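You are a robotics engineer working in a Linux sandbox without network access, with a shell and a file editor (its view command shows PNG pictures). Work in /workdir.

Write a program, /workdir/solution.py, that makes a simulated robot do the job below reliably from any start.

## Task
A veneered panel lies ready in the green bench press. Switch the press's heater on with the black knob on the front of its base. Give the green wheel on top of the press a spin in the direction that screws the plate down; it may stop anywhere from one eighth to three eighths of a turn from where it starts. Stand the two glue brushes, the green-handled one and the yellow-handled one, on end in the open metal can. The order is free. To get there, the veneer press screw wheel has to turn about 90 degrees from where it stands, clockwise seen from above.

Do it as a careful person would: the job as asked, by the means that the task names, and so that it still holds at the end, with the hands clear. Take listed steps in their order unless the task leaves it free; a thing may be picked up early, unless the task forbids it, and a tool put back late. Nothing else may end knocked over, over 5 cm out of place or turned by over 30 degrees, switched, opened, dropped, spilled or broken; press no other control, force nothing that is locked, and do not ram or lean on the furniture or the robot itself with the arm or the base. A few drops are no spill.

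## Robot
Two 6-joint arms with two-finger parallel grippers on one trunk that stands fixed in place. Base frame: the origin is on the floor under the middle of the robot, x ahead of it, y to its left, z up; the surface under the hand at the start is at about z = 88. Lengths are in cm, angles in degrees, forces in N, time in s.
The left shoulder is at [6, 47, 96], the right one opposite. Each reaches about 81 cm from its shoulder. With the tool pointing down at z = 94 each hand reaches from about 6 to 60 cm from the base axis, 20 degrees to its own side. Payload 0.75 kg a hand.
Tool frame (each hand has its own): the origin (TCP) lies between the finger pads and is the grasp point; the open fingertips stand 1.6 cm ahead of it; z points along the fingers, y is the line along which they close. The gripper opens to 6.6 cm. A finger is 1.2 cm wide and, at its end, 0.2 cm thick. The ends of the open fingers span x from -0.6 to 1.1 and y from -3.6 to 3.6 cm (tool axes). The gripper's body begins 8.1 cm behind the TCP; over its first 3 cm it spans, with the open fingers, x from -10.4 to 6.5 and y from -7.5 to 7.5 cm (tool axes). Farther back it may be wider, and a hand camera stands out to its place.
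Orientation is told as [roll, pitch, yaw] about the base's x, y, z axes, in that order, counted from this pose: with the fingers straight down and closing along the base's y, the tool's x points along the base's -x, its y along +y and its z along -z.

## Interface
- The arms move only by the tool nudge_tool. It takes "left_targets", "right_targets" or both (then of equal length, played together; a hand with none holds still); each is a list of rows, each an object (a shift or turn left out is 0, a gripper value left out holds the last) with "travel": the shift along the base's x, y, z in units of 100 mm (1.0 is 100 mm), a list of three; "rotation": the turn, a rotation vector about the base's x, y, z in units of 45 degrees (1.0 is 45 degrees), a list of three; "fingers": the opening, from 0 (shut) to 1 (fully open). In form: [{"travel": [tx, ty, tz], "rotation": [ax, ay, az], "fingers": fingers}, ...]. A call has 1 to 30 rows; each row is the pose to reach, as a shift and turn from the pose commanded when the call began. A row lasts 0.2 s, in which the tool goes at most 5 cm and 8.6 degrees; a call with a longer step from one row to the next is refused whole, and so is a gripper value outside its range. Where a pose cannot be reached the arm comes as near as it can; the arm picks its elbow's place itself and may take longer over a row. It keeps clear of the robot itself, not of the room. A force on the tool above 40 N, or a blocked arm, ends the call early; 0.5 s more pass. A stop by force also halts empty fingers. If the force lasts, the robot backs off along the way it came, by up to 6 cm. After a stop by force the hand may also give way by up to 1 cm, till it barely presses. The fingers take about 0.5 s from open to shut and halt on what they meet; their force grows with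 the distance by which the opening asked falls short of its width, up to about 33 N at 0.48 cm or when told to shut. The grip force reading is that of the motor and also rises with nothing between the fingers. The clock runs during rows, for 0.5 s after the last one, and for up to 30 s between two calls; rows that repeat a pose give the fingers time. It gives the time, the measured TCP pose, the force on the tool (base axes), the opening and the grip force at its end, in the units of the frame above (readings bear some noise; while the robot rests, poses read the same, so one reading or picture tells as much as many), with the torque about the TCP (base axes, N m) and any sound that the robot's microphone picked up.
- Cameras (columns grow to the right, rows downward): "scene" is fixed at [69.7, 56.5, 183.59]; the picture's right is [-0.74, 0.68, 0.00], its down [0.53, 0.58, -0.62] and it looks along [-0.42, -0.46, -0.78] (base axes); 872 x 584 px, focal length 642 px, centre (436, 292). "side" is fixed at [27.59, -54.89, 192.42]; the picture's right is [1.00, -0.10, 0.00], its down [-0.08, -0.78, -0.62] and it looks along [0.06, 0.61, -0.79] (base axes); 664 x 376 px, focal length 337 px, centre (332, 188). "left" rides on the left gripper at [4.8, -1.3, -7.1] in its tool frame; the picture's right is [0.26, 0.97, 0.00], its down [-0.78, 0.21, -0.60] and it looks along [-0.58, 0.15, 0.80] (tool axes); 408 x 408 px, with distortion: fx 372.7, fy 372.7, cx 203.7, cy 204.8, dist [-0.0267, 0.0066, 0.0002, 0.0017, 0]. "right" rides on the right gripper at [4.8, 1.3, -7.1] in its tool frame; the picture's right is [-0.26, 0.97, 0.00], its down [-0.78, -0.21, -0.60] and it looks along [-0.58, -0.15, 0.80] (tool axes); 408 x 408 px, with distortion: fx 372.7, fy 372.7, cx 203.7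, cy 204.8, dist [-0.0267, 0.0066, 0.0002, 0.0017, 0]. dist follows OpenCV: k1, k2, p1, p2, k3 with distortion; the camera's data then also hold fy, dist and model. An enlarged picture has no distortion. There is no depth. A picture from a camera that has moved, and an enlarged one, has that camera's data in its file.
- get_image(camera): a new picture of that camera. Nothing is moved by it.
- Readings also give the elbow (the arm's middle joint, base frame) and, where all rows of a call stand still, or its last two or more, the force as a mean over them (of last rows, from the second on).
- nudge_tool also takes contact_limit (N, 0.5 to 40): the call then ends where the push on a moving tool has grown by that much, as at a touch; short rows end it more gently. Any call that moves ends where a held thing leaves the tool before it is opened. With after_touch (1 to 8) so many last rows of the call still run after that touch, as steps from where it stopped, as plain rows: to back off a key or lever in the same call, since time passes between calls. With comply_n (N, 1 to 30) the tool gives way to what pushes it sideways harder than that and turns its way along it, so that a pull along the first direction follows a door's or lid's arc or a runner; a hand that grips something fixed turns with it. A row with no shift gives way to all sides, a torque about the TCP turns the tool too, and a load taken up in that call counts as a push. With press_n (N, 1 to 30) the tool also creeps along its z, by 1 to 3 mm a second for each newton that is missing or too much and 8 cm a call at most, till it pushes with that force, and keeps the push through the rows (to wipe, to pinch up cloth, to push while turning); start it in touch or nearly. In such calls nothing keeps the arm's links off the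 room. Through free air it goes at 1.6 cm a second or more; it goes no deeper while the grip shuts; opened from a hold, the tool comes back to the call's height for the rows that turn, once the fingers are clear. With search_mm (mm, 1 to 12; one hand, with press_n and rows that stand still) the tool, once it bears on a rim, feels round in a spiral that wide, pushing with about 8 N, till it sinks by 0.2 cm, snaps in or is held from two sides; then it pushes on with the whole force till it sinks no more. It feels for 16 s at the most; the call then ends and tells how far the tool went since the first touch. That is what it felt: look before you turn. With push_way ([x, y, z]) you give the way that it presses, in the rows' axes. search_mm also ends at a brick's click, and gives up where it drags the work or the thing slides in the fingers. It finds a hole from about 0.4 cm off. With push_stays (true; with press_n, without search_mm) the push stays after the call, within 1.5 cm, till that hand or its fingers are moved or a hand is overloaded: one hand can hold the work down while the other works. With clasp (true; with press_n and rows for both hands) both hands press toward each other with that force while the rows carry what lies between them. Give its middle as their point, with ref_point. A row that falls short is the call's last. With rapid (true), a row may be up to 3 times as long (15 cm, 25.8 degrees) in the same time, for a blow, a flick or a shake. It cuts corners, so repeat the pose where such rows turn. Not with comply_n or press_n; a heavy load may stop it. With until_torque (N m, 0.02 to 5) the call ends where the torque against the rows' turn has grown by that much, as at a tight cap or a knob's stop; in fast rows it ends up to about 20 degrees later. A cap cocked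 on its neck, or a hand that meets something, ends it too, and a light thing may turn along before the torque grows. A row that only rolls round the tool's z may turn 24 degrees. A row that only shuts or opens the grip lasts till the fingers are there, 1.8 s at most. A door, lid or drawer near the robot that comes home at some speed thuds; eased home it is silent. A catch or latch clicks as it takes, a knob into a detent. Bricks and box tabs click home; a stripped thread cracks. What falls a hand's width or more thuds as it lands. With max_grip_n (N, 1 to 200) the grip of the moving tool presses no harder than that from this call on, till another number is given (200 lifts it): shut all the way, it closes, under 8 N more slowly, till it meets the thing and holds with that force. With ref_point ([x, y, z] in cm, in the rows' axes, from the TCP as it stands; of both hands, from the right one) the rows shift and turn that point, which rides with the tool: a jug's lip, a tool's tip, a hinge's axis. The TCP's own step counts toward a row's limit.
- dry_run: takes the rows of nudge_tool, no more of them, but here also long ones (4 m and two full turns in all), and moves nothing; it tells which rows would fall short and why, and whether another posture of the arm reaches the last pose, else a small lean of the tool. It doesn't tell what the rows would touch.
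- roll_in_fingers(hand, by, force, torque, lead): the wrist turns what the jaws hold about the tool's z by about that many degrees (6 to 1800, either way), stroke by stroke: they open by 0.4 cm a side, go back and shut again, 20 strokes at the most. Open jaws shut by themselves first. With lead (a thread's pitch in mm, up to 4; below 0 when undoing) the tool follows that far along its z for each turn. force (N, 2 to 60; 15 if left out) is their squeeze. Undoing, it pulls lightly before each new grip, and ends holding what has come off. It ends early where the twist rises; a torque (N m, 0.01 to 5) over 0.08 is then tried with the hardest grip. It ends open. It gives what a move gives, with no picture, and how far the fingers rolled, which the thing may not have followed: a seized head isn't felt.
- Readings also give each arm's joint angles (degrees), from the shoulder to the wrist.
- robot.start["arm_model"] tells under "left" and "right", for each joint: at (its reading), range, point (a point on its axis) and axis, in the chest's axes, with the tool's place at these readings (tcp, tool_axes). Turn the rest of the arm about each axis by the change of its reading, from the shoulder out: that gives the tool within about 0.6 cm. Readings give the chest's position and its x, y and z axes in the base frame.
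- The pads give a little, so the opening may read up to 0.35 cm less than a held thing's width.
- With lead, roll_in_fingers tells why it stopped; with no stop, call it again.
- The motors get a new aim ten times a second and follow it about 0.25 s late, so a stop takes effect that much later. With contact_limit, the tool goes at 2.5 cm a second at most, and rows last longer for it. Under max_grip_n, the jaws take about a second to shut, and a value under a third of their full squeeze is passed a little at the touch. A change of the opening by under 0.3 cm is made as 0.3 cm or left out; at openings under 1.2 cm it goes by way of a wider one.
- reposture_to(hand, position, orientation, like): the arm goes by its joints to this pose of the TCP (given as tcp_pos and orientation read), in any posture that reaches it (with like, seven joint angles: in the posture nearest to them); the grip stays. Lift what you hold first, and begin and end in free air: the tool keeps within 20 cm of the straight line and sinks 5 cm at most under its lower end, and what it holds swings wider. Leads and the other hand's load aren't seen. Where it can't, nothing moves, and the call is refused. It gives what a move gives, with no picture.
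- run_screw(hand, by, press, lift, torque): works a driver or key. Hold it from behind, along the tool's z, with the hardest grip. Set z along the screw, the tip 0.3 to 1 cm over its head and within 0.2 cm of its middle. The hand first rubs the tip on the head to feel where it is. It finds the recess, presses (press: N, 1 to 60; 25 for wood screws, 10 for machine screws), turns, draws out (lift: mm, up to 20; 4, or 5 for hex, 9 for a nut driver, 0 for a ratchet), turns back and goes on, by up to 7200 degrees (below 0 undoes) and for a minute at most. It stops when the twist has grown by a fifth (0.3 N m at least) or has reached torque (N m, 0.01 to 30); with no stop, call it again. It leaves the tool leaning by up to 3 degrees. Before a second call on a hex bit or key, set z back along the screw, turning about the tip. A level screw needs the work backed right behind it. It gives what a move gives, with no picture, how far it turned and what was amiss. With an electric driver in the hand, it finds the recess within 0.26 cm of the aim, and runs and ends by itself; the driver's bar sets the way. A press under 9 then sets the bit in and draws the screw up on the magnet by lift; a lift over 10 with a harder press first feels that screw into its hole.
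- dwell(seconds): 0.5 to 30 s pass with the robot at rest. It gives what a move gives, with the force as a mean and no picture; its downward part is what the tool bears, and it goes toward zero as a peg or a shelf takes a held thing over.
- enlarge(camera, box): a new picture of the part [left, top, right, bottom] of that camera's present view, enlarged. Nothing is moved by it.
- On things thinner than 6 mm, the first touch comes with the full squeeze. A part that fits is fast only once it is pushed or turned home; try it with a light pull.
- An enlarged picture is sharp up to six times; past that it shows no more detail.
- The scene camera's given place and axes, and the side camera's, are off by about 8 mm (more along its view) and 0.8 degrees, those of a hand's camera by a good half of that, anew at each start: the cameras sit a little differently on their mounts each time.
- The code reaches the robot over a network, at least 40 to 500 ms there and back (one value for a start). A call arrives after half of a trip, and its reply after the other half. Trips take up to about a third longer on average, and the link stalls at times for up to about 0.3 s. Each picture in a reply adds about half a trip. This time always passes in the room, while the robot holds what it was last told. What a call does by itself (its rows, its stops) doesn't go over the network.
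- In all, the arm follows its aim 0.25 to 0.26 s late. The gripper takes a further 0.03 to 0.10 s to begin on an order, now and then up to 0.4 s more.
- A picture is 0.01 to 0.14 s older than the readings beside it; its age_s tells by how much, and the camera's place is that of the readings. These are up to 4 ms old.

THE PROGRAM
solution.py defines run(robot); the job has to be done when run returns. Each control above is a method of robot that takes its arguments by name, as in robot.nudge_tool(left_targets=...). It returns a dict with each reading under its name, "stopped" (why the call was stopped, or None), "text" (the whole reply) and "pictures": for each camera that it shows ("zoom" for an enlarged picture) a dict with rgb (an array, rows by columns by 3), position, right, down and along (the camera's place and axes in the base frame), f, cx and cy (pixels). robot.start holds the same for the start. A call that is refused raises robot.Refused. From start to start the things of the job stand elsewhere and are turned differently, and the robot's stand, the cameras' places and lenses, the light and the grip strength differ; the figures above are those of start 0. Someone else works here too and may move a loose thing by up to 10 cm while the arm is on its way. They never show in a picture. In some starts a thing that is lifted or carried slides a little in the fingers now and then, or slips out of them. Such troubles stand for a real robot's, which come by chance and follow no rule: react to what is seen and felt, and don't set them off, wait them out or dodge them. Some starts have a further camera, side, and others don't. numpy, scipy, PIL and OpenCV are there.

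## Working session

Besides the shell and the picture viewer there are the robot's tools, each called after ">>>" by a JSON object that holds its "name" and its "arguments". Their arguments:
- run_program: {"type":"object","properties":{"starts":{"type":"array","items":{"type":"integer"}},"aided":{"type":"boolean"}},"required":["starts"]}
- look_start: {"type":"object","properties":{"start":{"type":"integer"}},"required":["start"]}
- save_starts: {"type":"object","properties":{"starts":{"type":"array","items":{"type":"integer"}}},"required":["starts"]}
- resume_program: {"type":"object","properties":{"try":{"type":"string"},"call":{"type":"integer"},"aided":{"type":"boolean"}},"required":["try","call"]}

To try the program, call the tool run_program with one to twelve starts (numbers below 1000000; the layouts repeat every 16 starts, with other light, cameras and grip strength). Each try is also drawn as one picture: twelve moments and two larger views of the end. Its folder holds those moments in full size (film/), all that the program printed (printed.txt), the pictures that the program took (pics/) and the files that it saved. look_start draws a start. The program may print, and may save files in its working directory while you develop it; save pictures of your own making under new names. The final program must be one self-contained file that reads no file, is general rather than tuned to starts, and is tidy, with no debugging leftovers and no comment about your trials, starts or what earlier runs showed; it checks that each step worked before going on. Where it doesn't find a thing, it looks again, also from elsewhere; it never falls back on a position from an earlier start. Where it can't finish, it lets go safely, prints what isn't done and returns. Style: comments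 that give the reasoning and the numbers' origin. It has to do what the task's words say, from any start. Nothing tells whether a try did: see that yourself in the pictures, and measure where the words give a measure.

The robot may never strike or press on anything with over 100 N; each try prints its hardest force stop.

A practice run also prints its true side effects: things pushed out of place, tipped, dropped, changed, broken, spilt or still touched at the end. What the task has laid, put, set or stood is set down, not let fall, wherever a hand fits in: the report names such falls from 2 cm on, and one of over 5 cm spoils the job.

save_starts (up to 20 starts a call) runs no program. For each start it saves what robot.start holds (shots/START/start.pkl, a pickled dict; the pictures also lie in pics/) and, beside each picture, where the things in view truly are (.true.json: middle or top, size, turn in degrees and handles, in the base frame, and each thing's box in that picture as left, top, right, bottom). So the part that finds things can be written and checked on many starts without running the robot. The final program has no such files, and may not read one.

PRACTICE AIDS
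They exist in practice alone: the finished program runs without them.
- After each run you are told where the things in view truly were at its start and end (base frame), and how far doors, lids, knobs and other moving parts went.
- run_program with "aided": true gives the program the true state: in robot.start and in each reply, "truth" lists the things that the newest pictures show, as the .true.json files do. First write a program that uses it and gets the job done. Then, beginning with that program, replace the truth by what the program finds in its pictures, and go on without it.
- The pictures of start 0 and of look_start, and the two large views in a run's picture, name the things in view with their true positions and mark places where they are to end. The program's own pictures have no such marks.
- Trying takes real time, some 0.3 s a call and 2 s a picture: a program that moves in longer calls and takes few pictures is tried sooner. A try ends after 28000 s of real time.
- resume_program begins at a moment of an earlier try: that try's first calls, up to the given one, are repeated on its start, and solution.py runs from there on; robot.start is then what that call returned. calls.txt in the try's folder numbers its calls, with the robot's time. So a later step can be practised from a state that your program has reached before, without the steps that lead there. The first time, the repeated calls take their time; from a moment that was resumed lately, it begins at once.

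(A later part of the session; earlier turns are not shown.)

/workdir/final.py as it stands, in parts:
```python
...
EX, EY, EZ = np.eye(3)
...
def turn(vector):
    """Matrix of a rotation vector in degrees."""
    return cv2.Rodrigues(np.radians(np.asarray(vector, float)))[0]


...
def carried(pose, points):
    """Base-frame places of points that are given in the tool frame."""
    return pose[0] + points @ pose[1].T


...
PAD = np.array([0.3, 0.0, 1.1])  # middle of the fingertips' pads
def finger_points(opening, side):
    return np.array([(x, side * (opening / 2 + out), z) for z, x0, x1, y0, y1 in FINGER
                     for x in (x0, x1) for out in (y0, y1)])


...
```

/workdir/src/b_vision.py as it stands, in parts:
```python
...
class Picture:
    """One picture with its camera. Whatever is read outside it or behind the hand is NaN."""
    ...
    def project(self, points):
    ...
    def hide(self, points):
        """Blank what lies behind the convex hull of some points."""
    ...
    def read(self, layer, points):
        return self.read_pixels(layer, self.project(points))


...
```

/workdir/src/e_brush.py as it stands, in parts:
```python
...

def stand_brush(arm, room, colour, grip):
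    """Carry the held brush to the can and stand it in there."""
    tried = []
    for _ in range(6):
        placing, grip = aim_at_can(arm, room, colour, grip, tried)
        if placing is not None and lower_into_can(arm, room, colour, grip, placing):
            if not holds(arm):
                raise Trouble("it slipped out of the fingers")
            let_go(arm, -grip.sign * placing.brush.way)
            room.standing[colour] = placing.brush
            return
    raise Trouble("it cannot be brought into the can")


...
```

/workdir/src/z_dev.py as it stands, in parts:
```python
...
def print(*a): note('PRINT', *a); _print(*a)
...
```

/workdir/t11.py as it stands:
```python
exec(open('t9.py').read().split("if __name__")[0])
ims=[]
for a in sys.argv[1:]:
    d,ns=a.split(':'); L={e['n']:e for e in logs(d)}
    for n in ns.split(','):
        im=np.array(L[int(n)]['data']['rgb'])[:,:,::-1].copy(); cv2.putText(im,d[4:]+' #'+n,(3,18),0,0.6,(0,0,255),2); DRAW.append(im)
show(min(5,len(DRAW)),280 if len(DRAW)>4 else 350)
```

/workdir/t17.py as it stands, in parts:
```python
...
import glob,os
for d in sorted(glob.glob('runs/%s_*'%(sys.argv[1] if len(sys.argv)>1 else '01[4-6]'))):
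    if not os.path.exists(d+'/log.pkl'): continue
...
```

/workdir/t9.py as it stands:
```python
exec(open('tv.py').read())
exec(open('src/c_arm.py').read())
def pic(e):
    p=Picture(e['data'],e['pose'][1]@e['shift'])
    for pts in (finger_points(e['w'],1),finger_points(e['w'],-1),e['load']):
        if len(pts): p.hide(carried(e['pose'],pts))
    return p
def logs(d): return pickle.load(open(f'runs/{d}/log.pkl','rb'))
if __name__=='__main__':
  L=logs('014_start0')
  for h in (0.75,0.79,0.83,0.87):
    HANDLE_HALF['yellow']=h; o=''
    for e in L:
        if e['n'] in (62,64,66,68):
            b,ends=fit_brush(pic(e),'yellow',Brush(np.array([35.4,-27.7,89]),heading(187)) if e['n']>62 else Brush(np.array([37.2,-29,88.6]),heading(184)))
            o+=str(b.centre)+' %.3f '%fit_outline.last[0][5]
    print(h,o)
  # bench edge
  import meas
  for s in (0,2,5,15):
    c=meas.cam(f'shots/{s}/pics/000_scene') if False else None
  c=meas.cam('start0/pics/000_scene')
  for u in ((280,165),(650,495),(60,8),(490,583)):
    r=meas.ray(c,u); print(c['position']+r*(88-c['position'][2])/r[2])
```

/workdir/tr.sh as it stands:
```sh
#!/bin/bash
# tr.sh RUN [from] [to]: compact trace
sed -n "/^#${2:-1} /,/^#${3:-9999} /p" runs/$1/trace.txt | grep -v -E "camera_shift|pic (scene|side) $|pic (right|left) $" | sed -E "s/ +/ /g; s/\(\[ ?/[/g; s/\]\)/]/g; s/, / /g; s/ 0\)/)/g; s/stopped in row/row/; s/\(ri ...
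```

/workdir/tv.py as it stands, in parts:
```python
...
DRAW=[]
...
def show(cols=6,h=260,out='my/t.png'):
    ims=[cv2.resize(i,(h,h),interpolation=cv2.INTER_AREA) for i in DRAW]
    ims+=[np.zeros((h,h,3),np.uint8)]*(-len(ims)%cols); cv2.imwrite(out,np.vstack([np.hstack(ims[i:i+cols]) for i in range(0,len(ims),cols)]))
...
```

>>> {"name": "run_program", "arguments": {"starts": [1,7,10,12], "aided": true}}

```text
start 1: the program ran to its end; ended at 160 s after 93 calls; force stops 0; side effects: none; picture: runs/017_start1/film.png
truly, at the start (base frame, cm): veneer press heater switch middle [56.8, 36.0, 91.6], turned to -0.0 degrees (shut 0.0, open 90.0); veneer press screw wheel middle [72.7, 23.0, 122.3], turned to 0.0 degrees (shut 0.0, open 1800.0); glue brush middle [46.8, -18.6, 88.6], turned 13.0 degrees; boiler can middle [48.0, 0.4, 93.5], turned -1.0 degrees; hide glue brush middle [52.8, -30.4, 88.6], turned 178.0 degrees; glue rag middle [45.3, -44.7, 88.3], its own corners [[36.9, -52.5, 88.4], [52.6, -53.0, 88.3], [53.4, -37.3, 88.3], [37.7, -36.8, 88.4]], 100% lying open
truly, at the end (base frame, cm): veneer press heater switch middle [56.8, 36.0, 91.6], turned to -0.0 degrees (shut 0.0, open 90.0); veneer press screw wheel middle [72.7, 23.0, 122.3], turned to 0.0 degrees (shut 0.0, open 1800.0); glue brush middle [48.2, -1.6, 96.2], turned 56.0 degrees; boiler can middle [49.7, 0.0, 93.5], turned -3.0 degrees; hide glue brush middle [53.9, -1.3, 98.1], turned -21.0 degrees; glue rag middle [45.3, -44.7, 88.3], its own corners [[36.9, -52.5, 88.4], [52.6, -53.0, 88.3], [53.4, -37.3, 88.3], [37.7, -36.8, 88.4]], 100% lying open
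truly, parts that move: veneer press heater switch turns from 0 (shut) to 90 (open) degrees: -0 at the start, -0 to -0 on the way, -0 at the end; veneer press screw wheel turns from 0 (shut) to 1800 (open) degrees: 0 at the start, 0 to 0 on the way, 0 at the end; veneer press platen slides from 0 (shut) to 40 (open) mm: 0 at the start, 0 to 0 on the way, 0 at the end; brad tacker safety nose slides from 0 (shut) to 4 (open) mm: -0 at the start, -0 to -0 on the way, -0 at the end; brad tacker trigger slides from 0 (shut) to 4 (open) mm: -0 at the start, -0 to -0 on the way, -0 at the end
The whole job is done.

start 7: the program ran to its end; ended at 158 s after 91 calls; force stops 0; side effects: none; picture: runs/017_start7/film.png
truly, at the start (base frame, cm): veneer press heater switch middle [56.8, 36.0, 91.6], turned to -0.0 degrees (shut 0.0, open 90.0); veneer press screw wheel middle [72.7, 23.0, 122.3], turned to 0.0 degrees (shut 0.0, open 1800.0); glue brush middle [55.3, -19.0, 88.6], turned 0.0 degrees; boiler can middle [42.8, -1.7, 93.5], turned 55.0 degrees; hide glue brush middle [58.7, -28.1, 88.6], turned -169.0 degrees; glue rag middle [45.3, -44.7, 88.3], its own corners [[36.9, -52.5, 88.4], [52.6, -53.0, 88.3], [53.4, -37.3, 88.3], [37.7, -36.8, 88.4]], 100% lying open
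truly, at the end (base frame, cm): veneer press heater switch middle [56.8, 36.0, 91.6], turned to -0.0 degrees (shut 0.0, open 90.0); veneer press screw wheel middle [72.7, 23.0, 122.3], turned to 0.0 degrees (shut 0.0, open 1800.0); glue brush middle [39.4, -3.7, 98.1], turned 10.0 degrees; boiler can middle [43.5, -1.9, 93.5], turned 59.0 degrees; hide glue brush middle [48.0, -2.0, 98.2], turned 5.0 degrees; glue rag middle [45.3, -44.7, 88.3], its own corners [[36.9, -52.5, 88.4], [52.6, -53.0, 88.3], [53.4, -37.3, 88.3], [37.7, -36.8, 88.4]], 100% lying open
truly, parts that move: veneer press heater switch turns from 0 (shut) to 90 (open) degrees: -0 at the start, -0 to -0 on the way, -0 at the end; veneer press screw wheel turns from 0 (shut) to 1800 (open) degrees: 0 at the start, 0 to 0 on the way, 0 at the end; veneer press platen slides from 0 (shut) to 40 (open) mm: 0 at the start, 0 to 0 on the way, 0 at the end; brad tacker safety nose slides from 0 (shut) to 4 (open) mm: -0 at the start, -0 to -0 on the way, -0 at the end
The whole job is done.

start 10: the program ran to its end; ended at 326 s after 168 calls; force stops 0; side effects: none; picture: runs/017_start10/film.png
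truly, at the start (base frame, cm): veneer press heater switch middle [56.8, 36.0, 91.6], turned to -0.0 degrees (shut 0.0, open 90.0); veneer press screw wheel middle [72.7, 23.0, 122.3], turned to 0.0 degrees (shut 0.0, open 1800.0); glue brush middle [44.3, -16.8, 88.6], turned -95.0 degrees; boiler can middle [53.8, -11.4, 93.5], turned 92.0 degrees; hide glue brush middle [44.7, -30.1, 88.6], turned -2.0 degrees; glue rag middle [45.3, -44.7, 88.3], its own corners [[36.9, -52.5, 88.4], [52.6, -53.0, 88.3], [53.4, -37.3, 88.3], [37.7, -36.8, 88.4]], 100% lying open
truly, at the end (base frame, cm): veneer press heater switch middle [56.8, 36.0, 91.6], turned to -0.0 degrees (shut 0.0, open 90.0); veneer press screw wheel middle [72.7, 23.0, 122.3], turned to 0.0 degrees (shut 0.0, open 1800.0); glue brush middle [52.6, -5.7, 98.0], turned -77.0 degrees; boiler can middle [52.9, -10.1, 93.5], turned 85.0 degrees; hide glue brush middle [48.7, -8.5, 98.1], turned -2.0 degrees; glue rag middle [45.3, -44.7, 88.3], its own corners [[36.9, -52.5, 88.4], [52.6, -53.0, 88.3], [53.4, -37.3, 88.3], [37.7, -36.8, 88.4]], 100% lying open
truly, parts that move: veneer press heater switch turns from 0 (shut) to 90 (open) degrees: -0 at the start, -0 to -0 on the way, -0 at the end; veneer press screw wheel turns from 0 (shut) to 1800 (open) degrees: 0 at the start, 0 to 0 on the way, 0 at the end; brad tacker trigger slides from 0 (shut) to 4 (open) mm: -0 at the start, -0 to -0 on the way, -0 at the end; veneer press platen slides from 0 (shut) to 40 (open) mm: 0 at the start, 0 to 0 on the way, 0 at the end
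Trouble in standing the green brush in the can: it is not seen standing in the can
Trouble in standing the green brush in the can: it does not lie where it was seen
The whole job is done.

start 12: the program ran to its end; ended at 1478 s after 786 calls; force stops 4, the hardest at 40 N; side effects: boiler can was pushed out of place; picture: runs/017_start12/film.png
truly, at the start (base frame, cm): veneer press heater switch middle [51.8, 36.0, 91.6], turned to -0.0 degrees (shut 0.0, open 90.0); veneer press screw wheel middle [67.7, 23.0, 122.3], turned to 0.0 degrees (shut 0.0, open 1800.0); glue brush middle [55.2, -31.2, 88.6], turned -83.0 degrees; boiler can middle [39.5, -9.6, 93.5], turned -180.0 degrees; hide glue brush middle [41.5, -24.9, 88.6], turned 174.0 degrees; glue rag middle [40.3, -44.7, 88.3], its own corners [[31.9, -52.5, 88.4], [47.6, -53.0, 88.3], [48.4, -37.3, 88.3], [32.7, -36.8, 88.4]], 100% lying open; brad tacker trigger middle [65.8, -67.0, 104.3], slid to -0.0 (shut 0.0, open 0.4)
truly, at the end (base frame, cm): veneer press heater switch middle [51.8, 36.0, 91.6], turned to -0.0 degrees (shut 0.0, open 90.0); veneer press screw wheel middle [67.7, 23.0, 122.3], turned to 0.0 degrees (shut 0.0, open 1800.0); glue brush middle [38.5, -1.6, 96.7], turned 108.0 degrees; boiler can middle [39.5, -4.5, 93.5], turned 158.0 degrees; hide glue brush middle [36.6, -5.7, 96.8], turned 166.0 degrees; glue rag middle [40.3, -44.7, 88.3], its own corners [[31.9, -52.5, 88.4], [47.6, -53.0, 88.3], [48.4, -37.3, 88.3], [32.7, -36.8, 88.4]], 100% lying open; brad tacker trigger middle [65.8, -67.0, 104.3], slid to -0.0 (shut 0.0, open 0.4)
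truly, parts that move: veneer press heater switch turns from 0 (shut) to 90 (open) degrees: -0 at the start, -0 to -0 on the way, -0 at the end; veneer press screw wheel turns from 0 (shut) to 1800 (open) degrees: 0 at the start, 0 to 0 on the way, 0 at the end; brad tacker trigger slides from 0 (shut) to 4 (open) mm: -0 at the start, -0 to -0 on the way, -0 at the end; veneer press platen slides from 0 (shut) to 40 (open) mm: 0 at the start, 0 to 0 on the way, 0 at the end; clamp cupboard door turns from 0 (shut) to 100 (open) degrees: 0 at the start, 0 to 0 on the way, 0 at the end
Trouble in standing the yellow brush in the can: it cannot be brought into the can
Trouble in standing the yellow brush in the can: it cannot be brought into the can
Trouble in standing the yellow brush in the can: it cannot be brought into the can
Trouble in standing the yellow brush in the can: it cannot be brought into the can
Trouble in standing the yellow brush in the can: the left hand has no grip for it
Trouble in standing the yellow brush in the can: the left hand has no grip for it
Trouble in standing the yellow brush in the can: it cannot be brought into the can
Trouble in standing the yellow brush in the can: it cannot be brought into the can
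Trouble in standing the yellow brush in the can: it cannot be brought into the can
Trouble in standing the yellow brush in the can: it does not lie where it was seen
Trouble in standing the yellow brush in the can: the fingers missed it
The whole job is done.
```

```bash
cd /workdir && W=165 ./tr.sh 017_start12 24 100
```

```text
#24 lower_into_can r t46 n6 p [ 40.21 -7.91 117.83] F [-19 -11 -10] w 1.48 q [ 28 22 58 65 88 107] 
#25 pic right [('g' [39.4 -7.0 111.7] 75.0 82 19.5) ('b' [39.5 -9.6 93.5] -180.0 0 11.0) ('h' [41.5 -24.9 88.6] 174.0 0 1.2)]
 look_past_brush green -> ((17.5) (18.0))
 grey_around -> True
#26 feel_down r t49 n8 p [ 40.52 -7.65 115.17] F [12 5 7] w 1.48 q [ 29 23 64 65 85 103] press_n=6 
#27 feel_down r t51 n8 p [ 40.5 -7.61 112.44] F [13 7 6] w 1.48 q [29 23 69 66 83 98] press_n=6 
#28 feel_down r t54 n8 p [ 40.34 -7.68 110.16] F [12 5 5] w 1.48 q [29 23 73 66 82 94] press_n=6 
#29 lower_into_can r t55 n4 p [ 40.79 -7.73 107.26] F [3 1 5] w 1.48 q [28 24 77 67 80 89] 
#30 pic right [('g' [39.8 -7.1 101.1] 76.0 82 19.5) ('b' [39.5 -9.6 93.5] -180.0 0 11.0) ('h' [41.5 -24.9 88.6] 174.0 0 1.2)]
 look_past_brush green -> ((17.5) (18.0))
 grey_around -> True
#31 lower_into_can r t58 n5 p [ 42.13 -6.29 105.39] F [-19 -10 -4] w 1.48 q [29 29 73 68 79 90] 
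#32 settle r t59 n2 p [ 42. -5.86 105.83] F [-14 -9 -3] w 1.48 q [29 29 72 68 79 91] 
#33 feel_down r t61 n8 p [ 42.05 -5.74 104.3 ] F [8 2 8] w 1.48 q [30 30 74 68 78 87] press_n=6 
#34 feel_down r t64 n8 p [ 42.01 -5.63 104.25] F [ 9 3 11] w 1.48 q [30 30 74 69 77 86] press_n=6 
 lower_into_can green -> True
#35 pic right [('g' [40.9 -5.0 98.1] 76.0 81 19.5) ('b' [39.5 -9.3 93.5] 178.0 0 11.1) ('h' [41.5 -24.9 88.6] 174.0 0 1.2)]
#36 let_go r t65 n1 p [ 42.01 -5.63 104.25] F [-2 -2 5] w 1.48 q [30 30 74 69 77 86] 
#37 set_fingers r t67 n3 p [ 42. -5.65 104.22] F [1 1 0] w 2.19 q [30 30 74 69 77 87] 
#38 set_fingers r t69 n3 p [ 42. -5.64 104.24] F [1 0 0] w 3.19 q [30 30 74 69 77 87] 
#39 set_fingers r t70 n3 p [ 41.99 -5.65 104.23] F [7 4 2] w 4.39 q [30 30 74 69 77 86] 
#40 set_fingers r t72 n3 p [ 41.98 -5.64 104.24] F [1 2 2] w 5.49 q [30 30 74 70 77 86] 
#41 set_fingers r t74 n3 p [ 41.98 -5.68 104.19] F [ 1 0 -1] w 6.58 q [30 30 74 69 77 86] 
#42 let_go r t76 n8 p [ 43.66 -7.49 103.85] F [-5 -1 -3] w 6.58 q [27 31 72 68 81 88] 
#43 let_go r t79 n8 p [ 45.42 -11.21 115.82] F [-15 -5 -10] w 6.58 q [ 22 30 52 67 93 105] 
#44 travel r t81 n7 p [ 39.46 -20.9 125.52] F [13 4 13] w 6.58 q [ 23 -6 72 34 77 137] 
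#45 pic right [('g' [40.7 -4.9 98.1] 80.0 80 19.5) ('b' [39.4 -9.3 93.5] 178.0 0 11.0) ('h' [41.5 -24.9 88.6] 174.0 0 1.2)]
 find_can -> [38.81 -9.14 99.9 ]| x [-1.43 0.25] on 69/72
 find_standing green -> [40.33 -4.32 99.14] [-0.05 0.02 -1. ])
 find_standing yellow -> None
#46 travel r t87 n19 p [ 29.78 -47.19 116.47] F [12 2 9] w 6.58 q [ -2 -18 88 1 112 -2] 
#47 travel r t89 n7 p [ 27.96 -28.36 113.66] F [ -8 -8 -10] w 6.58 q [ 40 -12 88 0 104 8] 
 find_can -> [39.55 -8.35 98.39]| x [0.42 2.85] on 35/35
 pointed_brush -> 2.0
 spot_brush yellow -> ([40.62 -24.15 88.6 ] -8 0.74)
 fit_brush yellow -> [40.76 -24.25 88.17] [0.99 -0.11 -0.01])| x [ 1.43 -0.34 0. ] on 44/44
 pointed_brush -> 2.0
 plan_grip -> Grip(sign=1 length=14.5 tilt=30 lean=0 slope=(1.1035540501027943))
#49 travel r t94 n9 p [ 22.27 -21.6 104.09] F [ 4 13 5] w 6.58 q [ 77 -15 115 -31 79 89] 
 pointed_brush -> 1.5555555555555556
 spot_brush yellow -> ([39.98 -25.4  88.6 ] -8 0.62)
 fit_brush yellow -> [40.78 -25.64 87.65] [0.99 -0.13 -0.04])| x [ 0.62 -2.16 0.01] on 44/44
#51 pick_brush r t97 n7 p [ 30.65 -24.58 96.54] F [-1 3 7] w 4.99 q [ 58 -10 126 -34 55 83] 
 fit_brush yellow -> [41.2  -25.49 88. ] [0.99 -0.14 -0.02])| x [-0.57 1.21 0. ] on 37/37
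#53 pick_brush r t99 n4 p [ 35.93 -25.04 91.17] F [-9 -8 0] w 4.99 q [ 49 1 124 -37 44 82] 
 fit_brush yellow -> [41.61 -25.5  88.11] [0.99 -0.14 -0.01])| x [-0.26 0.32 0. ] on 35/35
#55 settle r t101 n2 p [ 36.78 -24.75 91.19] F [-9 -9 0] w 4.99 q [ 49 2 123 -37 44 81] 
#56 feel_down r t103 n8 p [ 37.19 -24.36 89.71] F [-5 2 19] w 4.88 q [ 48 4 124 -40 41 85] press_n=6 
#57 feel_down r t106 n8 p [ 37.18 -24.38 89.72] F [-4 0 12] w 4.90 q [ 48 4 124 -40 40 85] press_n=6 
 fit_brush yellow -> [42.37 -25.69 87.96] [0.99 -0.15 -0.02])| x [-0.23 -0.67 0.02] on 37/37
#59 set_fingers r t108 n3 p [ 37.19 -24.32 89.71] F [-2 3 13] w 2.71 q [ 49 4 124 -40 40 86] 
#60 feel_down r t110 n8 p [ 37.19 -24.32 89.71] F [-3 0 13] w 2.71 q [ 49 4 124 -41 40 86] press_n=6 
#61 set_fingers r t112 n3 p [ 37.2 -24.28 89.71] F [-4 -1 10] w 1.50 q [ 49 4 124 -40 40 85] 
#62 pick_brush r t115 n9 p [ 37.21 -25.08 100.12] F [-2 0 -9] w 1.48 q [ 48 -4 111 -28 61 67] 
#63 travel r t120 n19 p [ 37.13 -25.12 118.85] F [-13 0 -8] w 1.48 q [ 10 2 79 55 101 94] 
#64 pic right [('g' [40.7 -4.9 98.1] 80.0 80 19.5) ('b' [39.4 -9.3 93.5] 178.0 0 11.0) ('h' [36.8 -24.2 113.7] 96.0 83 19.5)]
 look_past_brush yellow -> (30 (34.5))
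 find_can -> [ 39.3 -9.2 100.32]| x [0.24 0.17] on 45/49
 aim -> az 109 cost 0.6 centre-can [-4.21 -1.45]
#65 lower_into_can r t122 n5 p [ 36.75 -11.59 118.19] F [3 1 7] w 1.48 q [29 7 74 54 81 94] 
#66 pic right [('g' [40.7 -4.9 98.1] 80.0 80 19.5) ('b' [39.4 -9.3 93.5] 178.0 0 11.0) ('h' [37.1 -10.1 113.0] 172.0 85 19.5)]
 look_past_brush yellow -> ((34.5) (35.0))
 grey_around -> True
#67 feel_down r t125 n8 p [ 36.94 -11.41 115.16] F [9 4 7] w 1.48 q [29 7 80 54 78 90] press_n=6 
#68 feel_down r t128 n8 p [ 36.88 -11.4 112.57] F [9 4 7] w 1.48 q [29 7 85 55 75 86] press_n=6 
#69 feel_down r t130 n8 p [ 36.75 -11.43 110.29] F [7 2 6] w 1.48 q [30 7 89 56 73 82] press_n=6 
#70 lower_into_can r t132 n4 p [ 36.48 -11.42 106.99] F [3 0 6] w 1.48 q [30 8 95 58 69 77] 
#71 pic right [('g' [40.7 -4.9 98.1] 80.0 80 19.5) ('b' [39.4 -9.3 93.5] 178.0 0 11.0) ('h' [36.6 -10.2 101.8] 171.0 85 19.5)]
 look_past_brush yellow -> ((34.5) (34.0))
 grey_around -> False
#72 lower_into_can r t135 n8 p [ 36.68 -11.09 116.32] F [ -6 -1 -10] w 1.48 q [30 8 78 54 80 94] 
 lower_into_can yellow -> False
#73 travel r t137 n5 p [ 37.21 -25.84 118.44] F [16 4 6] w 1.48 q [ 8 2 81 57 102 90] 
#74 pic right [('g' [40.7 -4.9 98.1] 80.0 80 19.5) ('b' [39.4 -9.3 93.5] 178.0 0 11.0) ('h' [36.8 -24.8 113.3] 105.0 86 19.6)]
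 look_past_brush yellow -> ((34.5) (34.0))
 find_can -> [ 39.35 -9.27 100.46]| x [ 0.07 -0.12] on 45/48
 aim -> az 109 cost 0.6 centre-can [-4.22 -1.42]
#75 lower_into_can r t140 n6 p [ 35.77 -11.62 118.45] F [ 0 -2 3] w 1.48 q [30 5 77 54 80 94] 
#76 pic right [('g' [40.7 -4.9 98.1] 80.0 80 19.5) ('b' [39.4 -9.3 93.5] 178.0 0 11.0) ('h' [36.2 -10.2 113.3] 173.0 85 19.5)]
 look_past_brush yellow -> ((34.0) (33.5))
 grey_around -> True
#77 feel_down r t142 n8 p [ 35.96 -11.55 115.48] F [8 3 8] w 1.48 q [30 5 82 54 77 90] press_n=6 
#78 feel_down r t145 n8 p [ 35.93 -11.53 112.97] F [8 3 7] w 1.48 q [30 5 87 55 74 86] press_n=6 
#79 feel_down r t147 n8 p [ 35.77 -11.55 110.73] F [6 3 5] w 1.48 q [30 5 92 56 71 82] press_n=6 
#80 lower_into_can r t149 n5 p [ 36.38 -11.31 106.96] F [3 1 6] w 1.48 q [30 8 96 59 68 76] 
#81 pic right [('g' [40.7 -4.9 98.1] 80.0 80 19.5) ('b' [39.4 -9.3 93.5] 178.0 0 11.0) ('h' [36.5 -10.0 101.8] 174.0 85 19.6)]
 look_past_brush yellow -> ((34.0) (34.5))
 grey_around -> False
#82 lower_into_can r t152 n8 p [ 36.83 -11.14 116.33] F [-7 -2 -9] w 1.48 q [30 8 78 54 79 94] 
 lower_into_can yellow -> False
#83 travel r t154 n6 p [ 37.07 -26.07 118.24] F [16 4 7] w 1.48 q [ 8 2 82 57 102 90] 
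#84 pic right [('g' [40.7 -4.9 98.1] 80.0 80 19.5) ('b' [39.4 -9.3 93.5] 178.0 0 11.0) ('h' [36.7 -25.0 113.1] 107.0 85 19.6)]
 look_past_brush yellow -> ((34.0) (34.5))
 find_can -> [ 39.37 -9.28 100.39]| x [ 0.57 -0.11] on 47/50
 aim -> az 109 cost 0.6 centre-can [-4.23 -1.42]
#85 lower_into_can r t157 n6 p [ 35.72 -11.66 118.25] F [-11 -8 -8] w 1.48 q [30 5 77 53 80 95] 
#86 pic right [('g' [40.7 -4.9 98.1] 80.0 80 19.5) ('b' [39.4 -9.3 93.5] 178.0 0 11.0) ('h' [36.2 -10.3 113.1] 169.0 84 19.5)]
 look_past_brush yellow -> ((34.5) (34.0))
 grey_around -> True
#87 feel_down r t160 n8 p [ 36.04 -11.43 115.74] F [9 4 7] w 1.48 q [30 5 81 54 77 91] press_n=6 
#88 feel_down r t163 n8 p [ 36.03 -11.4 113.16] F [9 4 6] w 1.48 q [30 5 86 54 74 87] press_n=6 
#89 feel_down r t165 n8 p [ 35.9 -11.45 110.9 ] F [7 3 6] w 1.48 q [30 5 91 56 71 83] press_n=6 
#90 lower_into_can r t167 n5 p [ 36.37 -11.38 107.11] F [3 2 6] w 1.48 q [30 8 96 59 68 76] 
#91 pic right [('g' [40.7 -4.9 98.1] 80.0 80 19.5) ('b' [39.4 -9.3 93.5] 178.0 0 11.0) ('h' [36.5 -10.1 101.9] 172.0 85 19.5)]
 look_past_brush yellow -> ((34.5) (34.0))
 grey_around -> False
#92 lower_into_can r t170 n8 p [ 36.77 -11.25 116.45] F [-9 -4 -9] w 1.48 q [30 8 77 54 79 94] 
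 lower_into_can yellow -> False
#93 travel r t172 n5 p [ 37.12 -25.77 118.05] F [16 4 7] w 1.48 q [ 8 2 82 57 102 90] 
#94 pic right [('g' [40.7 -4.9 98.1] 80.0 80 19.5) ('b' [39.4 -9.3 93.5] 178.0 0 11.0) ('h' [36.7 -24.8 112.9] 101.0 86 19.6)]
 look_past_brush yellow -> ((34.5) (34.0))
 find_can -> [ 39.34 -9.31 100.42]| x [ 0.4 -0.08] on 45/48
 aim -> az 108 cost 0.6 centre-can [-4.23 -1.41]
#95 lower_into_can r t174 n6 p [ 35.76 -11.89 118.4 ] F [-2 -2 2] w 1.48 q [30 5 78 54 80 94] 
#96 pic right [('g' [40.7 -4.9 98.1] 80.0 80 19.5) ('b' [39.4 -9.3 93.5] 178.0 0 11.0) ('h' [36.2 -10.4 113.3] 174.0 85 19.5)]
 look_past_brush yellow -> ((34.0) (34.5))
 grey_around -> True
#97 feel_down r t178 n8 p [ 35.98 -11.77 115.63] F [6 3 7] w 1.48 q [30 5 83 54 77 90] press_n=6 
#98 feel_down r t180 n8 p [ 35.95 -11.73 113.15] F [6 2 7] w 1.48 q [30 5 87 56 74 86] press_n=6 
#99 feel_down r t182 n8 p [ 35.82 -11.8 110.93] F [4 0 7] w 1.48 q [30 5 92 56 72 82] press_n=6 
#100 lower_into_can r t184 n5 p [ 36.38 -11.29 106.86] F [4 1 6] w 1.48 q [30 8 96 59 68 76] 
```

```bash
cd /workdir && cat > t19.py <<'E'
exec(open('t9.py').read().split("if __name__")[0])
import glob,os
ims=[]
for d in sorted(glob.glob('runs/%s_*'%sys.argv[1])):
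    L=[e for e in logs(d[5:]) if e['by']=='look_past_brush' and e['pose'][0][2]<110][:int(sys.argv[2])]
    for e in L:
        im=np.array(e['data']['rgb'])[:,:,::-1].copy(); p=pic(e); m=np.isnan(p.layers['bright']); im[m]=im[m]*0.7+np.array([50,0,0])
        foot=carried(e['pose'],e['load'][-8:].mean(0)); u=p.project(foot); cv2.circle(im,tuple(u.astype(int).tolist()),5,(0,0,255),2)
        cv2.putText(im,'%s #%d'%(d[9:],e['n']),(5,20),0,0.7,(0,0,255),2); ims.append(im)
DRAW[:]=ims; show(5,300)
E
python3 t19.py 017 3
```

```text
(no output)
```

View /workdir/my/t.png

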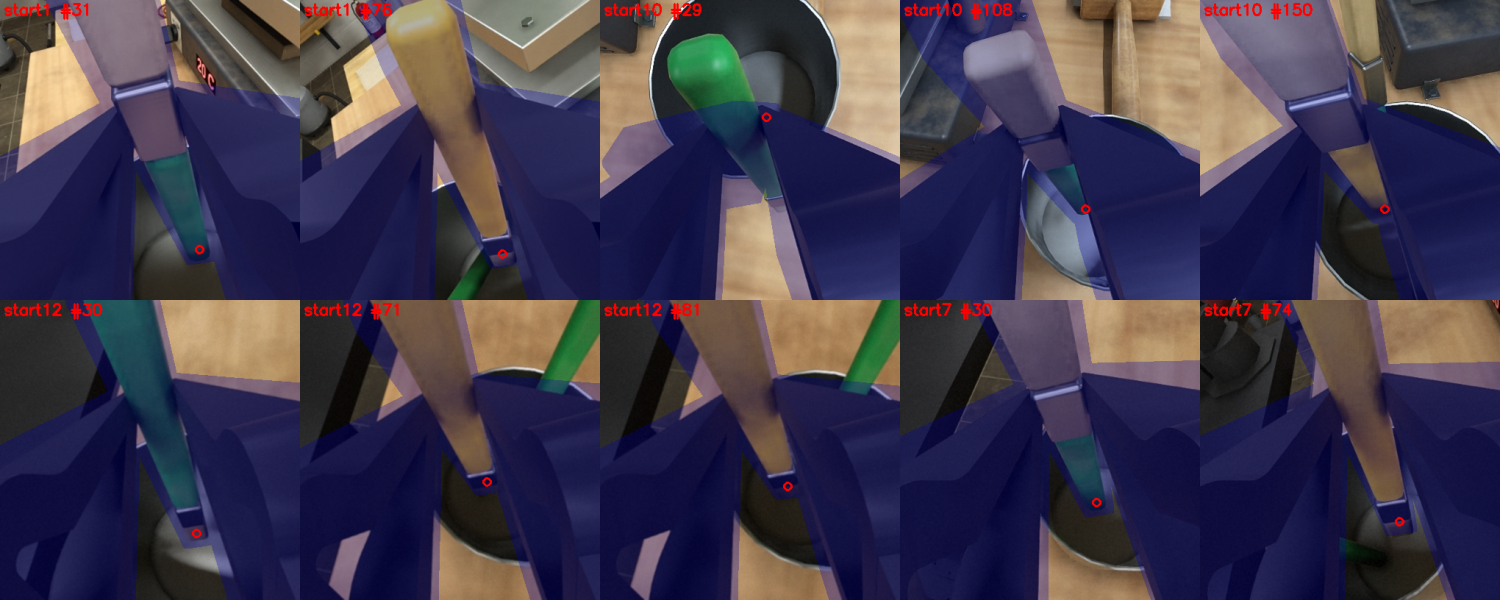

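```bash
cd /workdir && W=165 ./tr.sh 017_start10 17 52; python3 t11.py 017_start10:18,22,24,29,34,44 >/dev/null
```

```text
 fit_brush green -> [44.83 -18.67 89.33] [0.16 0.99 0.04])| x [ 0.03 1.08 -0.02] on 38/38
#18 set_fingers r t23 n3 p [ 43.87 -23.18 90.17] F [ 1 -3 12] w 2.72 q [ 21 15 107 36 47 -82] 
#19 feel_down r t25 n8 p [ 43.86 -23.18 90.17] F [-2 -2 12] w 2.70 q [ 21 15 108 36 47 -82] press_n=6 
#20 set_fingers r t27 n3 p [ 43.88 -23.15 90.17] F [-2 -2 11] w 1.49 q [ 21 15 108 36 47 -82] 
#21 pick_brush r t29 n9 p [ 43.91 -23.5 100.95] F [ 0 2 -10] w 1.48 q [ 21 8 94 28 67 -68] 
#22 travel r t34 n21 p [ 37.62 -7.84 117.4 ] F [ 2 2 -7] w 1.48 q [ 64 5 76 -39 64 -129] 
#23 pic right [('g' [38.7 -8.2 111.6] 55.0 84 19.6) ('b' [53.8 -11.4 93.5] 92.0 0 11.0) ('h' [44.7 -30.1 88.6] -2.0 0 1.2)]
 look_past_brush green -> (30 (61.5))
 find_can -> [ 52.82 -10.46 97.94]| x [2.12 1.15] on 69/72
 aim -> az 17 cost 5.4 centre-can [-2.11 -3.93]
#24 lower_into_can r t36 n6 p [ 50.15 -14.01 119.8 ] F [-17 -14 -16] w 1.48 q [ 40 21 42 -8 80 -156] 
#25 pic right [('g' [49.1 -14.0 113.5] 5.0 69 18.6) ('b' [53.8 -11.4 93.5] 92.0 0 11.0) ('h' [44.7 -30.1 88.6] -2.0 0 1.2)]
 look_past_brush green -> ((61.5) (61.5))
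 grey_around -> True
#26 feel_down r t38 n8 p [ 50.72 -13.44 115.48] F [21 18 14] w 1.48 q [ 40 20 51 -8 74 -155] press_n=6 
#27 feel_down r t40 n8 p [ 50.61 -13.59 113.08] F [20 16 11] w 1.48 q [ 40 18 59 -8 68 -154] press_n=6 
#28 lower_into_can r t42 n7 p [ 50.29 -13.92 107.26] F [16 13 7] w 1.48 q [ 40 16 74 -9 56 -153] 
#29 pic right [('g' [49.0 -13.9 101.0] 10.0 66 18.4) ('b' [54.2 -11.3 93.5] 92.0 0 11.0) ('h' [44.7 -30.1 88.6] -2.0 0 1.2)]
 look_past_brush green -> ((61.5) (61.5))
 grey_around -> True
#30 lower_into_can r t44 n4 p [ 49.48 -15.18 106.47] F [15 14 5] w 1.48 q [ 39 13 80 -9 53 -153] 
#31 feel_down r t46 n8 p [ 49.44 -15.31 104.38] F [14 12 5] w 1.48 q [ 39 13 84 -10 48 -152] press_n=6 
#32 feel_down r t48 n8 p [ 49.48 -15.39 103.36] F [12 10 10] w 1.48 q [ 39 12 87 -10 44 -151] press_n=6 
#33 feel_down r t50 n8 p [ 49.56 -15.38 103.22] F [13 10 12] w 1.48 q [ 39 12 88 -11 43 -151] press_n=6 
 lower_into_can green -> True
#34 pic right [('g' [48.2 -15.3 97.1] 11.0 66 18.4) ('b' [54.3 -11.2 93.5] 92.0 0 11.0) ('h' [44.7 -30.1 88.6] -2.0 0 1.2)]
#35 let_go r t51 n1 p [ 49.44 -15.49 103.22] F [3 3 0] w 1.48 q [ 39 12 88 -11 43 -151] 
#36 set_fingers r t52 n3 p [ 49.33 -15.6 103.05] F [2 2 1] w 2.18 q [ 39 12 88 -11 44 -151] 
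#37 set_fingers r t54 n3 p [ 49.32 -15.6 103.04] F [2 2 1] w 3.19 q [ 39 12 88 -11 44 -151] 
#38 set_fingers r t55 n3 p [ 49.32 -15.61 103.03] F [2 2 1] w 4.37 q [ 39 12 88 -11 44 -151] 
#39 set_fingers r t56 n3 p [ 49.32 -15.61 103.03] F [2 2 1] w 5.47 q [ 39 12 88 -11 44 -151] 
#40 set_fingers r t58 n3 p [ 49.31 -15.62 103.02] F [3 2 1] w 6.59 q [ 39 12 88 -11 44 -151] 
#41 let_go r t60 n7 p [ 48.77 -16.78 104.24] F [14 10 1] w 6.59 q [ 38 10 89 -9 46 -153] 
#42 let_go r t62 n8 p [ 45.35 -18.49 119.04] F [-12 -9 -13] w 6.59 q [ 39 3 70 -8 69 -156] 
#43 travel r t68 n30 p [ 48.53 -19.79 121.75] F [-6 -2 -2] w 6.59 q [27 10 56 14 77 25] 
#44 travel r t73 n20 p [ 50.39 -21.51 124.84] F [-14 -3 -10] w 6.59 q [ 19 11 52 30 77 144] 
#45 pic right [('g' [44.0 -20.4 88.6] -13.0 0 1.2) ('b' [54.3 -11.2 93.5] 92.0 0 11.0) ('h' [44.7 -30.1 88.6] -2.0 0 1.2)]
 find_can -> [ 53.95 -9.95 100.2 ]| x [3.13 0.77] on 72/72
 find_standing yellow -> None
 find_standing green -> None
#46 travel r t80 n30 p [ 48.09 -18.08 121.85] F [19 12 16] w 6.59 q [ 35 11 54 -2 76 -34] 
#47 travel r t85 n20 p [ 45.54 -16.41 123.67] F [10 8 5] w 6.59 q [ 46 5 62 -24 70 -152] 
 find_can -> [53.61 -9.64 99.12]| x [3.21 0.97] on 71/72
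 find_standing yellow -> None
 find_standing green -> None
#49 travel r t92 n30 p [ 50.72 -20.05 115.44] F [-15 -4 -8] w 6.59 q [19 22 49 33 88 6] 
#50 travel r t96 n17 p [ 55.78 -26.75 118.25] F [2 0 5] w 6.59 q [ 2 30 50 72 91 101] 
 find_can -> [ 54.65 -11.27 101.05]| x [1.77 2.16] on 71/72
 find_standing yellow -> None
 find_standing green -> None
#52 travel r t104 n30 p [ 45.08 -15.08 112.76] F [18 20 13] w 6.59 q [ 48 23 50 -24 94 -45] Traceback (most recent call last):
  File "/workdir/t11.py", line 6, in <module>
    im=np.array(L[int(n)]['data']['rgb'])[:,:,::-1].copy(); cv2.putText(im,d[4:]+' #'+n,(3,18),0,0.6,(0,0,255),2); DRAW.append(im)
                ~^^^^^^^^
KeyError: 18
```

View /workdir/my/t.png

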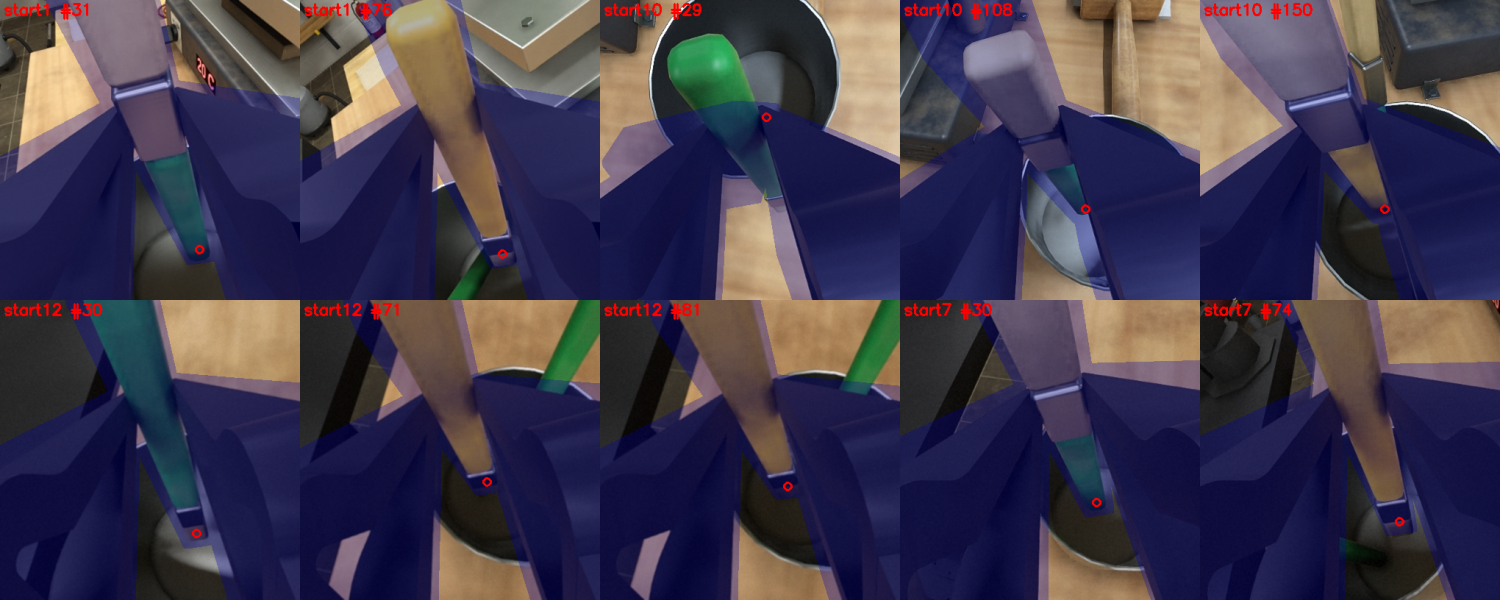

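```bash
cd /workdir && cat > t20.py <<'E'
exec(open('t9.py').read().split("if __name__")[0])
import glob,os,re
def held(pattern,most=99):
    for d in sorted(glob.glob('runs/%s'%pattern)):
        if not os.path.exists(d+'/log.pkl'): continue
        grips={}; n=0; colour=None; g=None
        for line in open(d+'/trace.txt'):
            m=re.match(r'#(\d+)',line)
            if m: n=int(m[1]); grips[n]=(colour,g)
            m=re.search(r'fit_brush (\w+)',line)
            if m: colour=m[1]
            m=re.search(r'plan_grip -> Grip\(sign=(-?\d), length=([\d.]+), tilt=(-?\d+)',line)
            if m: g=(int(m[1]),float(m[2]),int(m[3]))
        k=0
        for e in logs(d[5:]):
            if len(e['load']) and 0.6<e['w']<2.4 and e['by'] in('look_past_brush','stand_brush') and k<most:
                k+=1; e['colour'],e['grip']=grips[e['n']]; e['run']=d[5:]; yield e
def bare(e):
    p=Picture(e['data'],e['pose'][1]@e['shift'])
    for s in (1,-1): p.hide(carried(e['pose'],finger_points(e['w'],s)))
    return p
if __name__=='__main__':
  rows=[]
  for e in held(sys.argv[1],int(sys.argv[2])):
    sign,length,tilt=e['grip']; p=Picture(e['data'],e['pose'][1]@e['shift'])
    for k,ch in enumerate('bgr'): p.layers[ch]=np.ascontiguousarray(np.asarray(e['data']['rgb'],np.float32)[:,:,2-k])
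    tilts=tilt+np.arange(-45.0,60.0,0.5); end=[length-6.5*(sign>0),0,0.5]
    P=np.array([PAD-turn(EY*t)@end for t in tilts])+np.linspace(-2.2,2.2,30)[:,None,None]*EY
    im=np.nan_to_num(np.stack([p.read(ch,carried(e['pose'],P)) for ch in 'bgr'],-1))
    im=(255*(im/255)**0.7).astype(np.uint8); im=np.ascontiguousarray(im); im[:4,90]=(0,0,255); im[-4:,90]=(0,0,255)
    im=cv2.resize(im,None,fx=1.5,fy=1.6); cv2.putText(im,'%s#%d'%(e['run'].replace('_start','/')[1:],e['n']),(225,10),0,0.33,(255,255,255),1); rows.append(im)
  rows+=[rows[0]*0]*(-len(rows)%4); cv2.imwrite('my/t.png',np.vstack([np.hstack(rows[i:i+4]) for i in range(0,len(rows),4)])); print(len(rows))
E
python3 t20.py '01[5-7]_*' 8
```

```text
68
```

View /workdir/my/t.png

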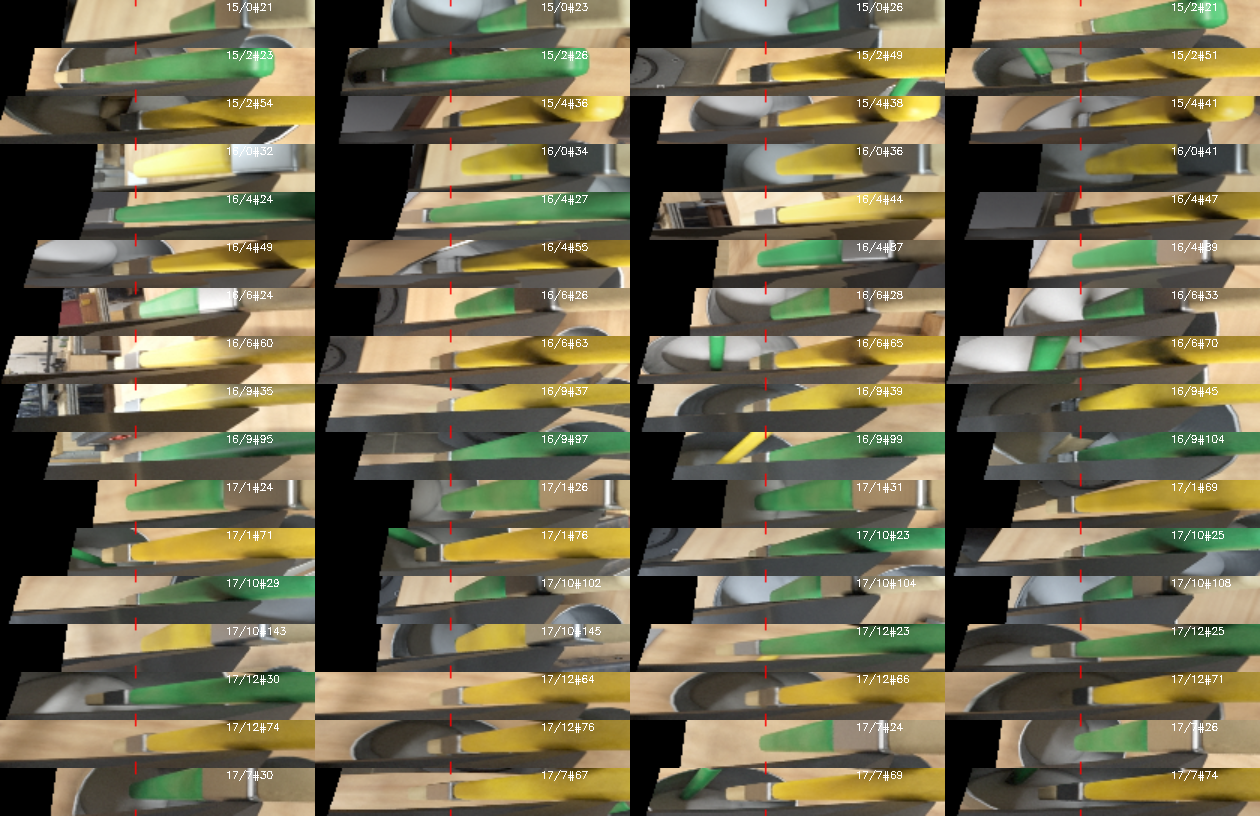

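```bash
cd /workdir && cat > ev.sh <<'E'
#!/bin/bash
# ev.sh RUN: where the can moved, stops, troubles
python3 - "$1" <<'P'
import re,sys
last=None
for line in open('runs/%s/trace.txt'%sys.argv[1]):
    m=re.search(r"\('b' (\[.*?\]) (\S+)",line)
    if m:
        c=[float(x) for x in m[1][1:-1].split()]
        if last and max(abs(a-b) for a,b in zip(c,last))>0.35: print(line.split()[0],'can',m[1],m[2],end='; ')
        if not last or max(abs(a-b) for a,b in zip(c,last))>0.35: last=c
    if line.startswith('#'): n=line.split()[0]
    if 'STOP' in line: print(n,line.split()[1],line[line.index('STOP'):].strip()[:90],end='; ')
    elif 'heard' in line: print(n,line[line.index('heard'):].strip()[:40],end='; ')
    if 'PRINT' in line: print(n,line.strip()[-45:])
P
E
chmod +x ev.sh; ./ev.sh 017_start12; W=150 ./tr.sh 017_start12 122 140
```

```text
#132 set_fingers STOP stopped in row 1 (right hand): the force on the tool passed its limit at 40 N (the re; #133 in the can: it cannot be brought into the can
#221 set_fingers STOP stopped in row 1 (right hand): the force on the tool passed its limit at 40 N (the re; #222 in the can: it cannot be brought into the can
#310 set_fingers STOP stopped in row 1 (right hand): the force on the tool passed its limit at 40 N (the re; #311 in the can: it cannot be brought into the can
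#400 in the can: it cannot be brought into the can
#409  in the can: the left hand has no grip for it
#417  in the can: the left hand has no grip for it
#507 set_fingers STOP stopped in row 1 (right hand): the force on the tool passed its limit at 40 N (the re; #508 in the can: it cannot be brought into the can
#598 in the can: it cannot be brought into the can
#693 in the can: it cannot be brought into the can
#710 in the can: it does not lie where it was seen
#733 ellow brush in the can: the fingers missed it
#737 can [39.6 -8.3 93.5] 176.0; #755 can [40.3 -4.2 93.5] 157.0; #784 can [39.5 -4.5 93.5] 158.0; #786 PRINT The whole job is done.
#122 lower_into_can r t223 n8 p [ 36.74 -11.17 116.55] F [-10 -4 -10] w 1.48 q [30 8 77 54 79 94] 
 lower_into_can yellow -> False
#123 set_fingers r t225 n3 p [ 36.75 -11.17 116.65] F [-10 -4 -9] w 1.48 q [30 8 77 54 79 94] 
#124 travel r t230 n19 p [ 35.59 -23.53 102.53] F [10 10 2] w 1.48 q [ 51 -7 109 -26 64 65] 
#125 feel_down r t232 n8 p [ 35.38 -23.7 100.72] F [3 4 6] w 1.48 q [ 51 -7 113 -27 60 67] press_n=6 
#126 feel_down r t234 n8 p [ 35.33 -23.71 98.46] F [0 3 7] w 1.48 q [ 51 -6 116 -29 56 70] press_n=6 
#127 feel_down r t237 n8 p [ 35.37 -23.7 96. ] F [0 2 7] w 1.48 q [ 51 -4 119 -31 51 73] press_n=6 
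#128 feel_down r t239 n8 p [ 35.36 -23.71 93.53] F [0 3 7] w 1.48 q [ 51 -1 122 -33 47 76] press_n=6 
#129 feel_down r t242 n8 p [ 35.42 -23.69 91.04] F [1 4 7] w 1.48 q [ 51 1 124 -36 43 80] press_n=6 
#130 feel_down r t244 n8 p [ 35.55 -23.61 89.73] F [-1 2 12] w 1.48 q [ 51 3 125 -39 40 84] press_n=6 
#131 feel_down r t247 n8 p [ 35.55 -23.61 89.74] F [ 0 2 12] w 1.48 q [ 51 3 125 -39 40 84] press_n=6 
#132 set_fingers r t248 n3 p [ 35.61 -23.98 89.79] F [1 1 0] w 3.89 q [ 50 3 125 -39 41 83] STOP row 1 the force on the tool passed its limit at 40 N 
#133 lay_back r t250 n4 p [ 35.96 -23.97 101.15] F [ 0 -1 -9] w 3.89 q [ 50 -6 111 -28 62 67] 
PRINT Trouble in standing the yellow brush in the can: it cannot be brought into the can
#134 set_fingers r t251 n3 p [ 35.98 -23.93 101.28] F [ 2 0 -8] w 3.89 q [ 50 -6 111 -28 62 67] max_grip_n=200 
#135 withdraw r t254 n7 p [ 32.27 -22.78 110.31] F [ 0 -1 -10] w 3.89 q [ 57 -10 98 -27 80 65] 
#136 travel r t256 n8 p [ 27.86 -27.98 113.94] F [ -2 0 -10] w 6.58 q [ 40 -11 87 2 105 8] 
#137 pic right [('g' [40.7 -4.9 98.1] 80.0 80 19.5) ('b' [39.4 -9.3 93.5] 178.0 0 11.0) ('h' [39.9 -23.4 88.6] 177.0 0 1.2)]
 find_can -> [38.31 -9.44 99.89]| x [0.43 2.53] on 37/37
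 pointed_brush -> 2.0
 spot_brush yellow -> ([39.1  -22.78 88.6 ] -4 0.77)
 fit_brush yellow -> [39.2  -22.8  88.31] [1.  -0.06 -0. ])| x [ 0.8 -0.1 -0. ] on 44/44
 pointed_brush -> 2.0
 plan_grip -> Grip(sign=1 length=16.5 tilt=30 lean=0 slope=(1.1035540501027943))
#138 travel r t260 n9 p [ 18.18 -21.7 105.06] F [ 1 12 6] w 6.58 q [ 86 -18 116 -32 84 93] 
 pointed_brush -> 1.7777777777777777
 spot_brush yellow -> ([38.14 -24.03 88.6 ] -4 0.59)
 fit_brush yellow -> [38.94 -24.29 87.76] [1.  -0.07 -0.05])| x [-0.05 -2.87 0.01] on 44/44
#140 pick_brush r t263 n7 p [ 26.72 -23.48 96.84] F [0 2 6] w 4.98 q [ 66 -13 128 -33 58 86] 
```

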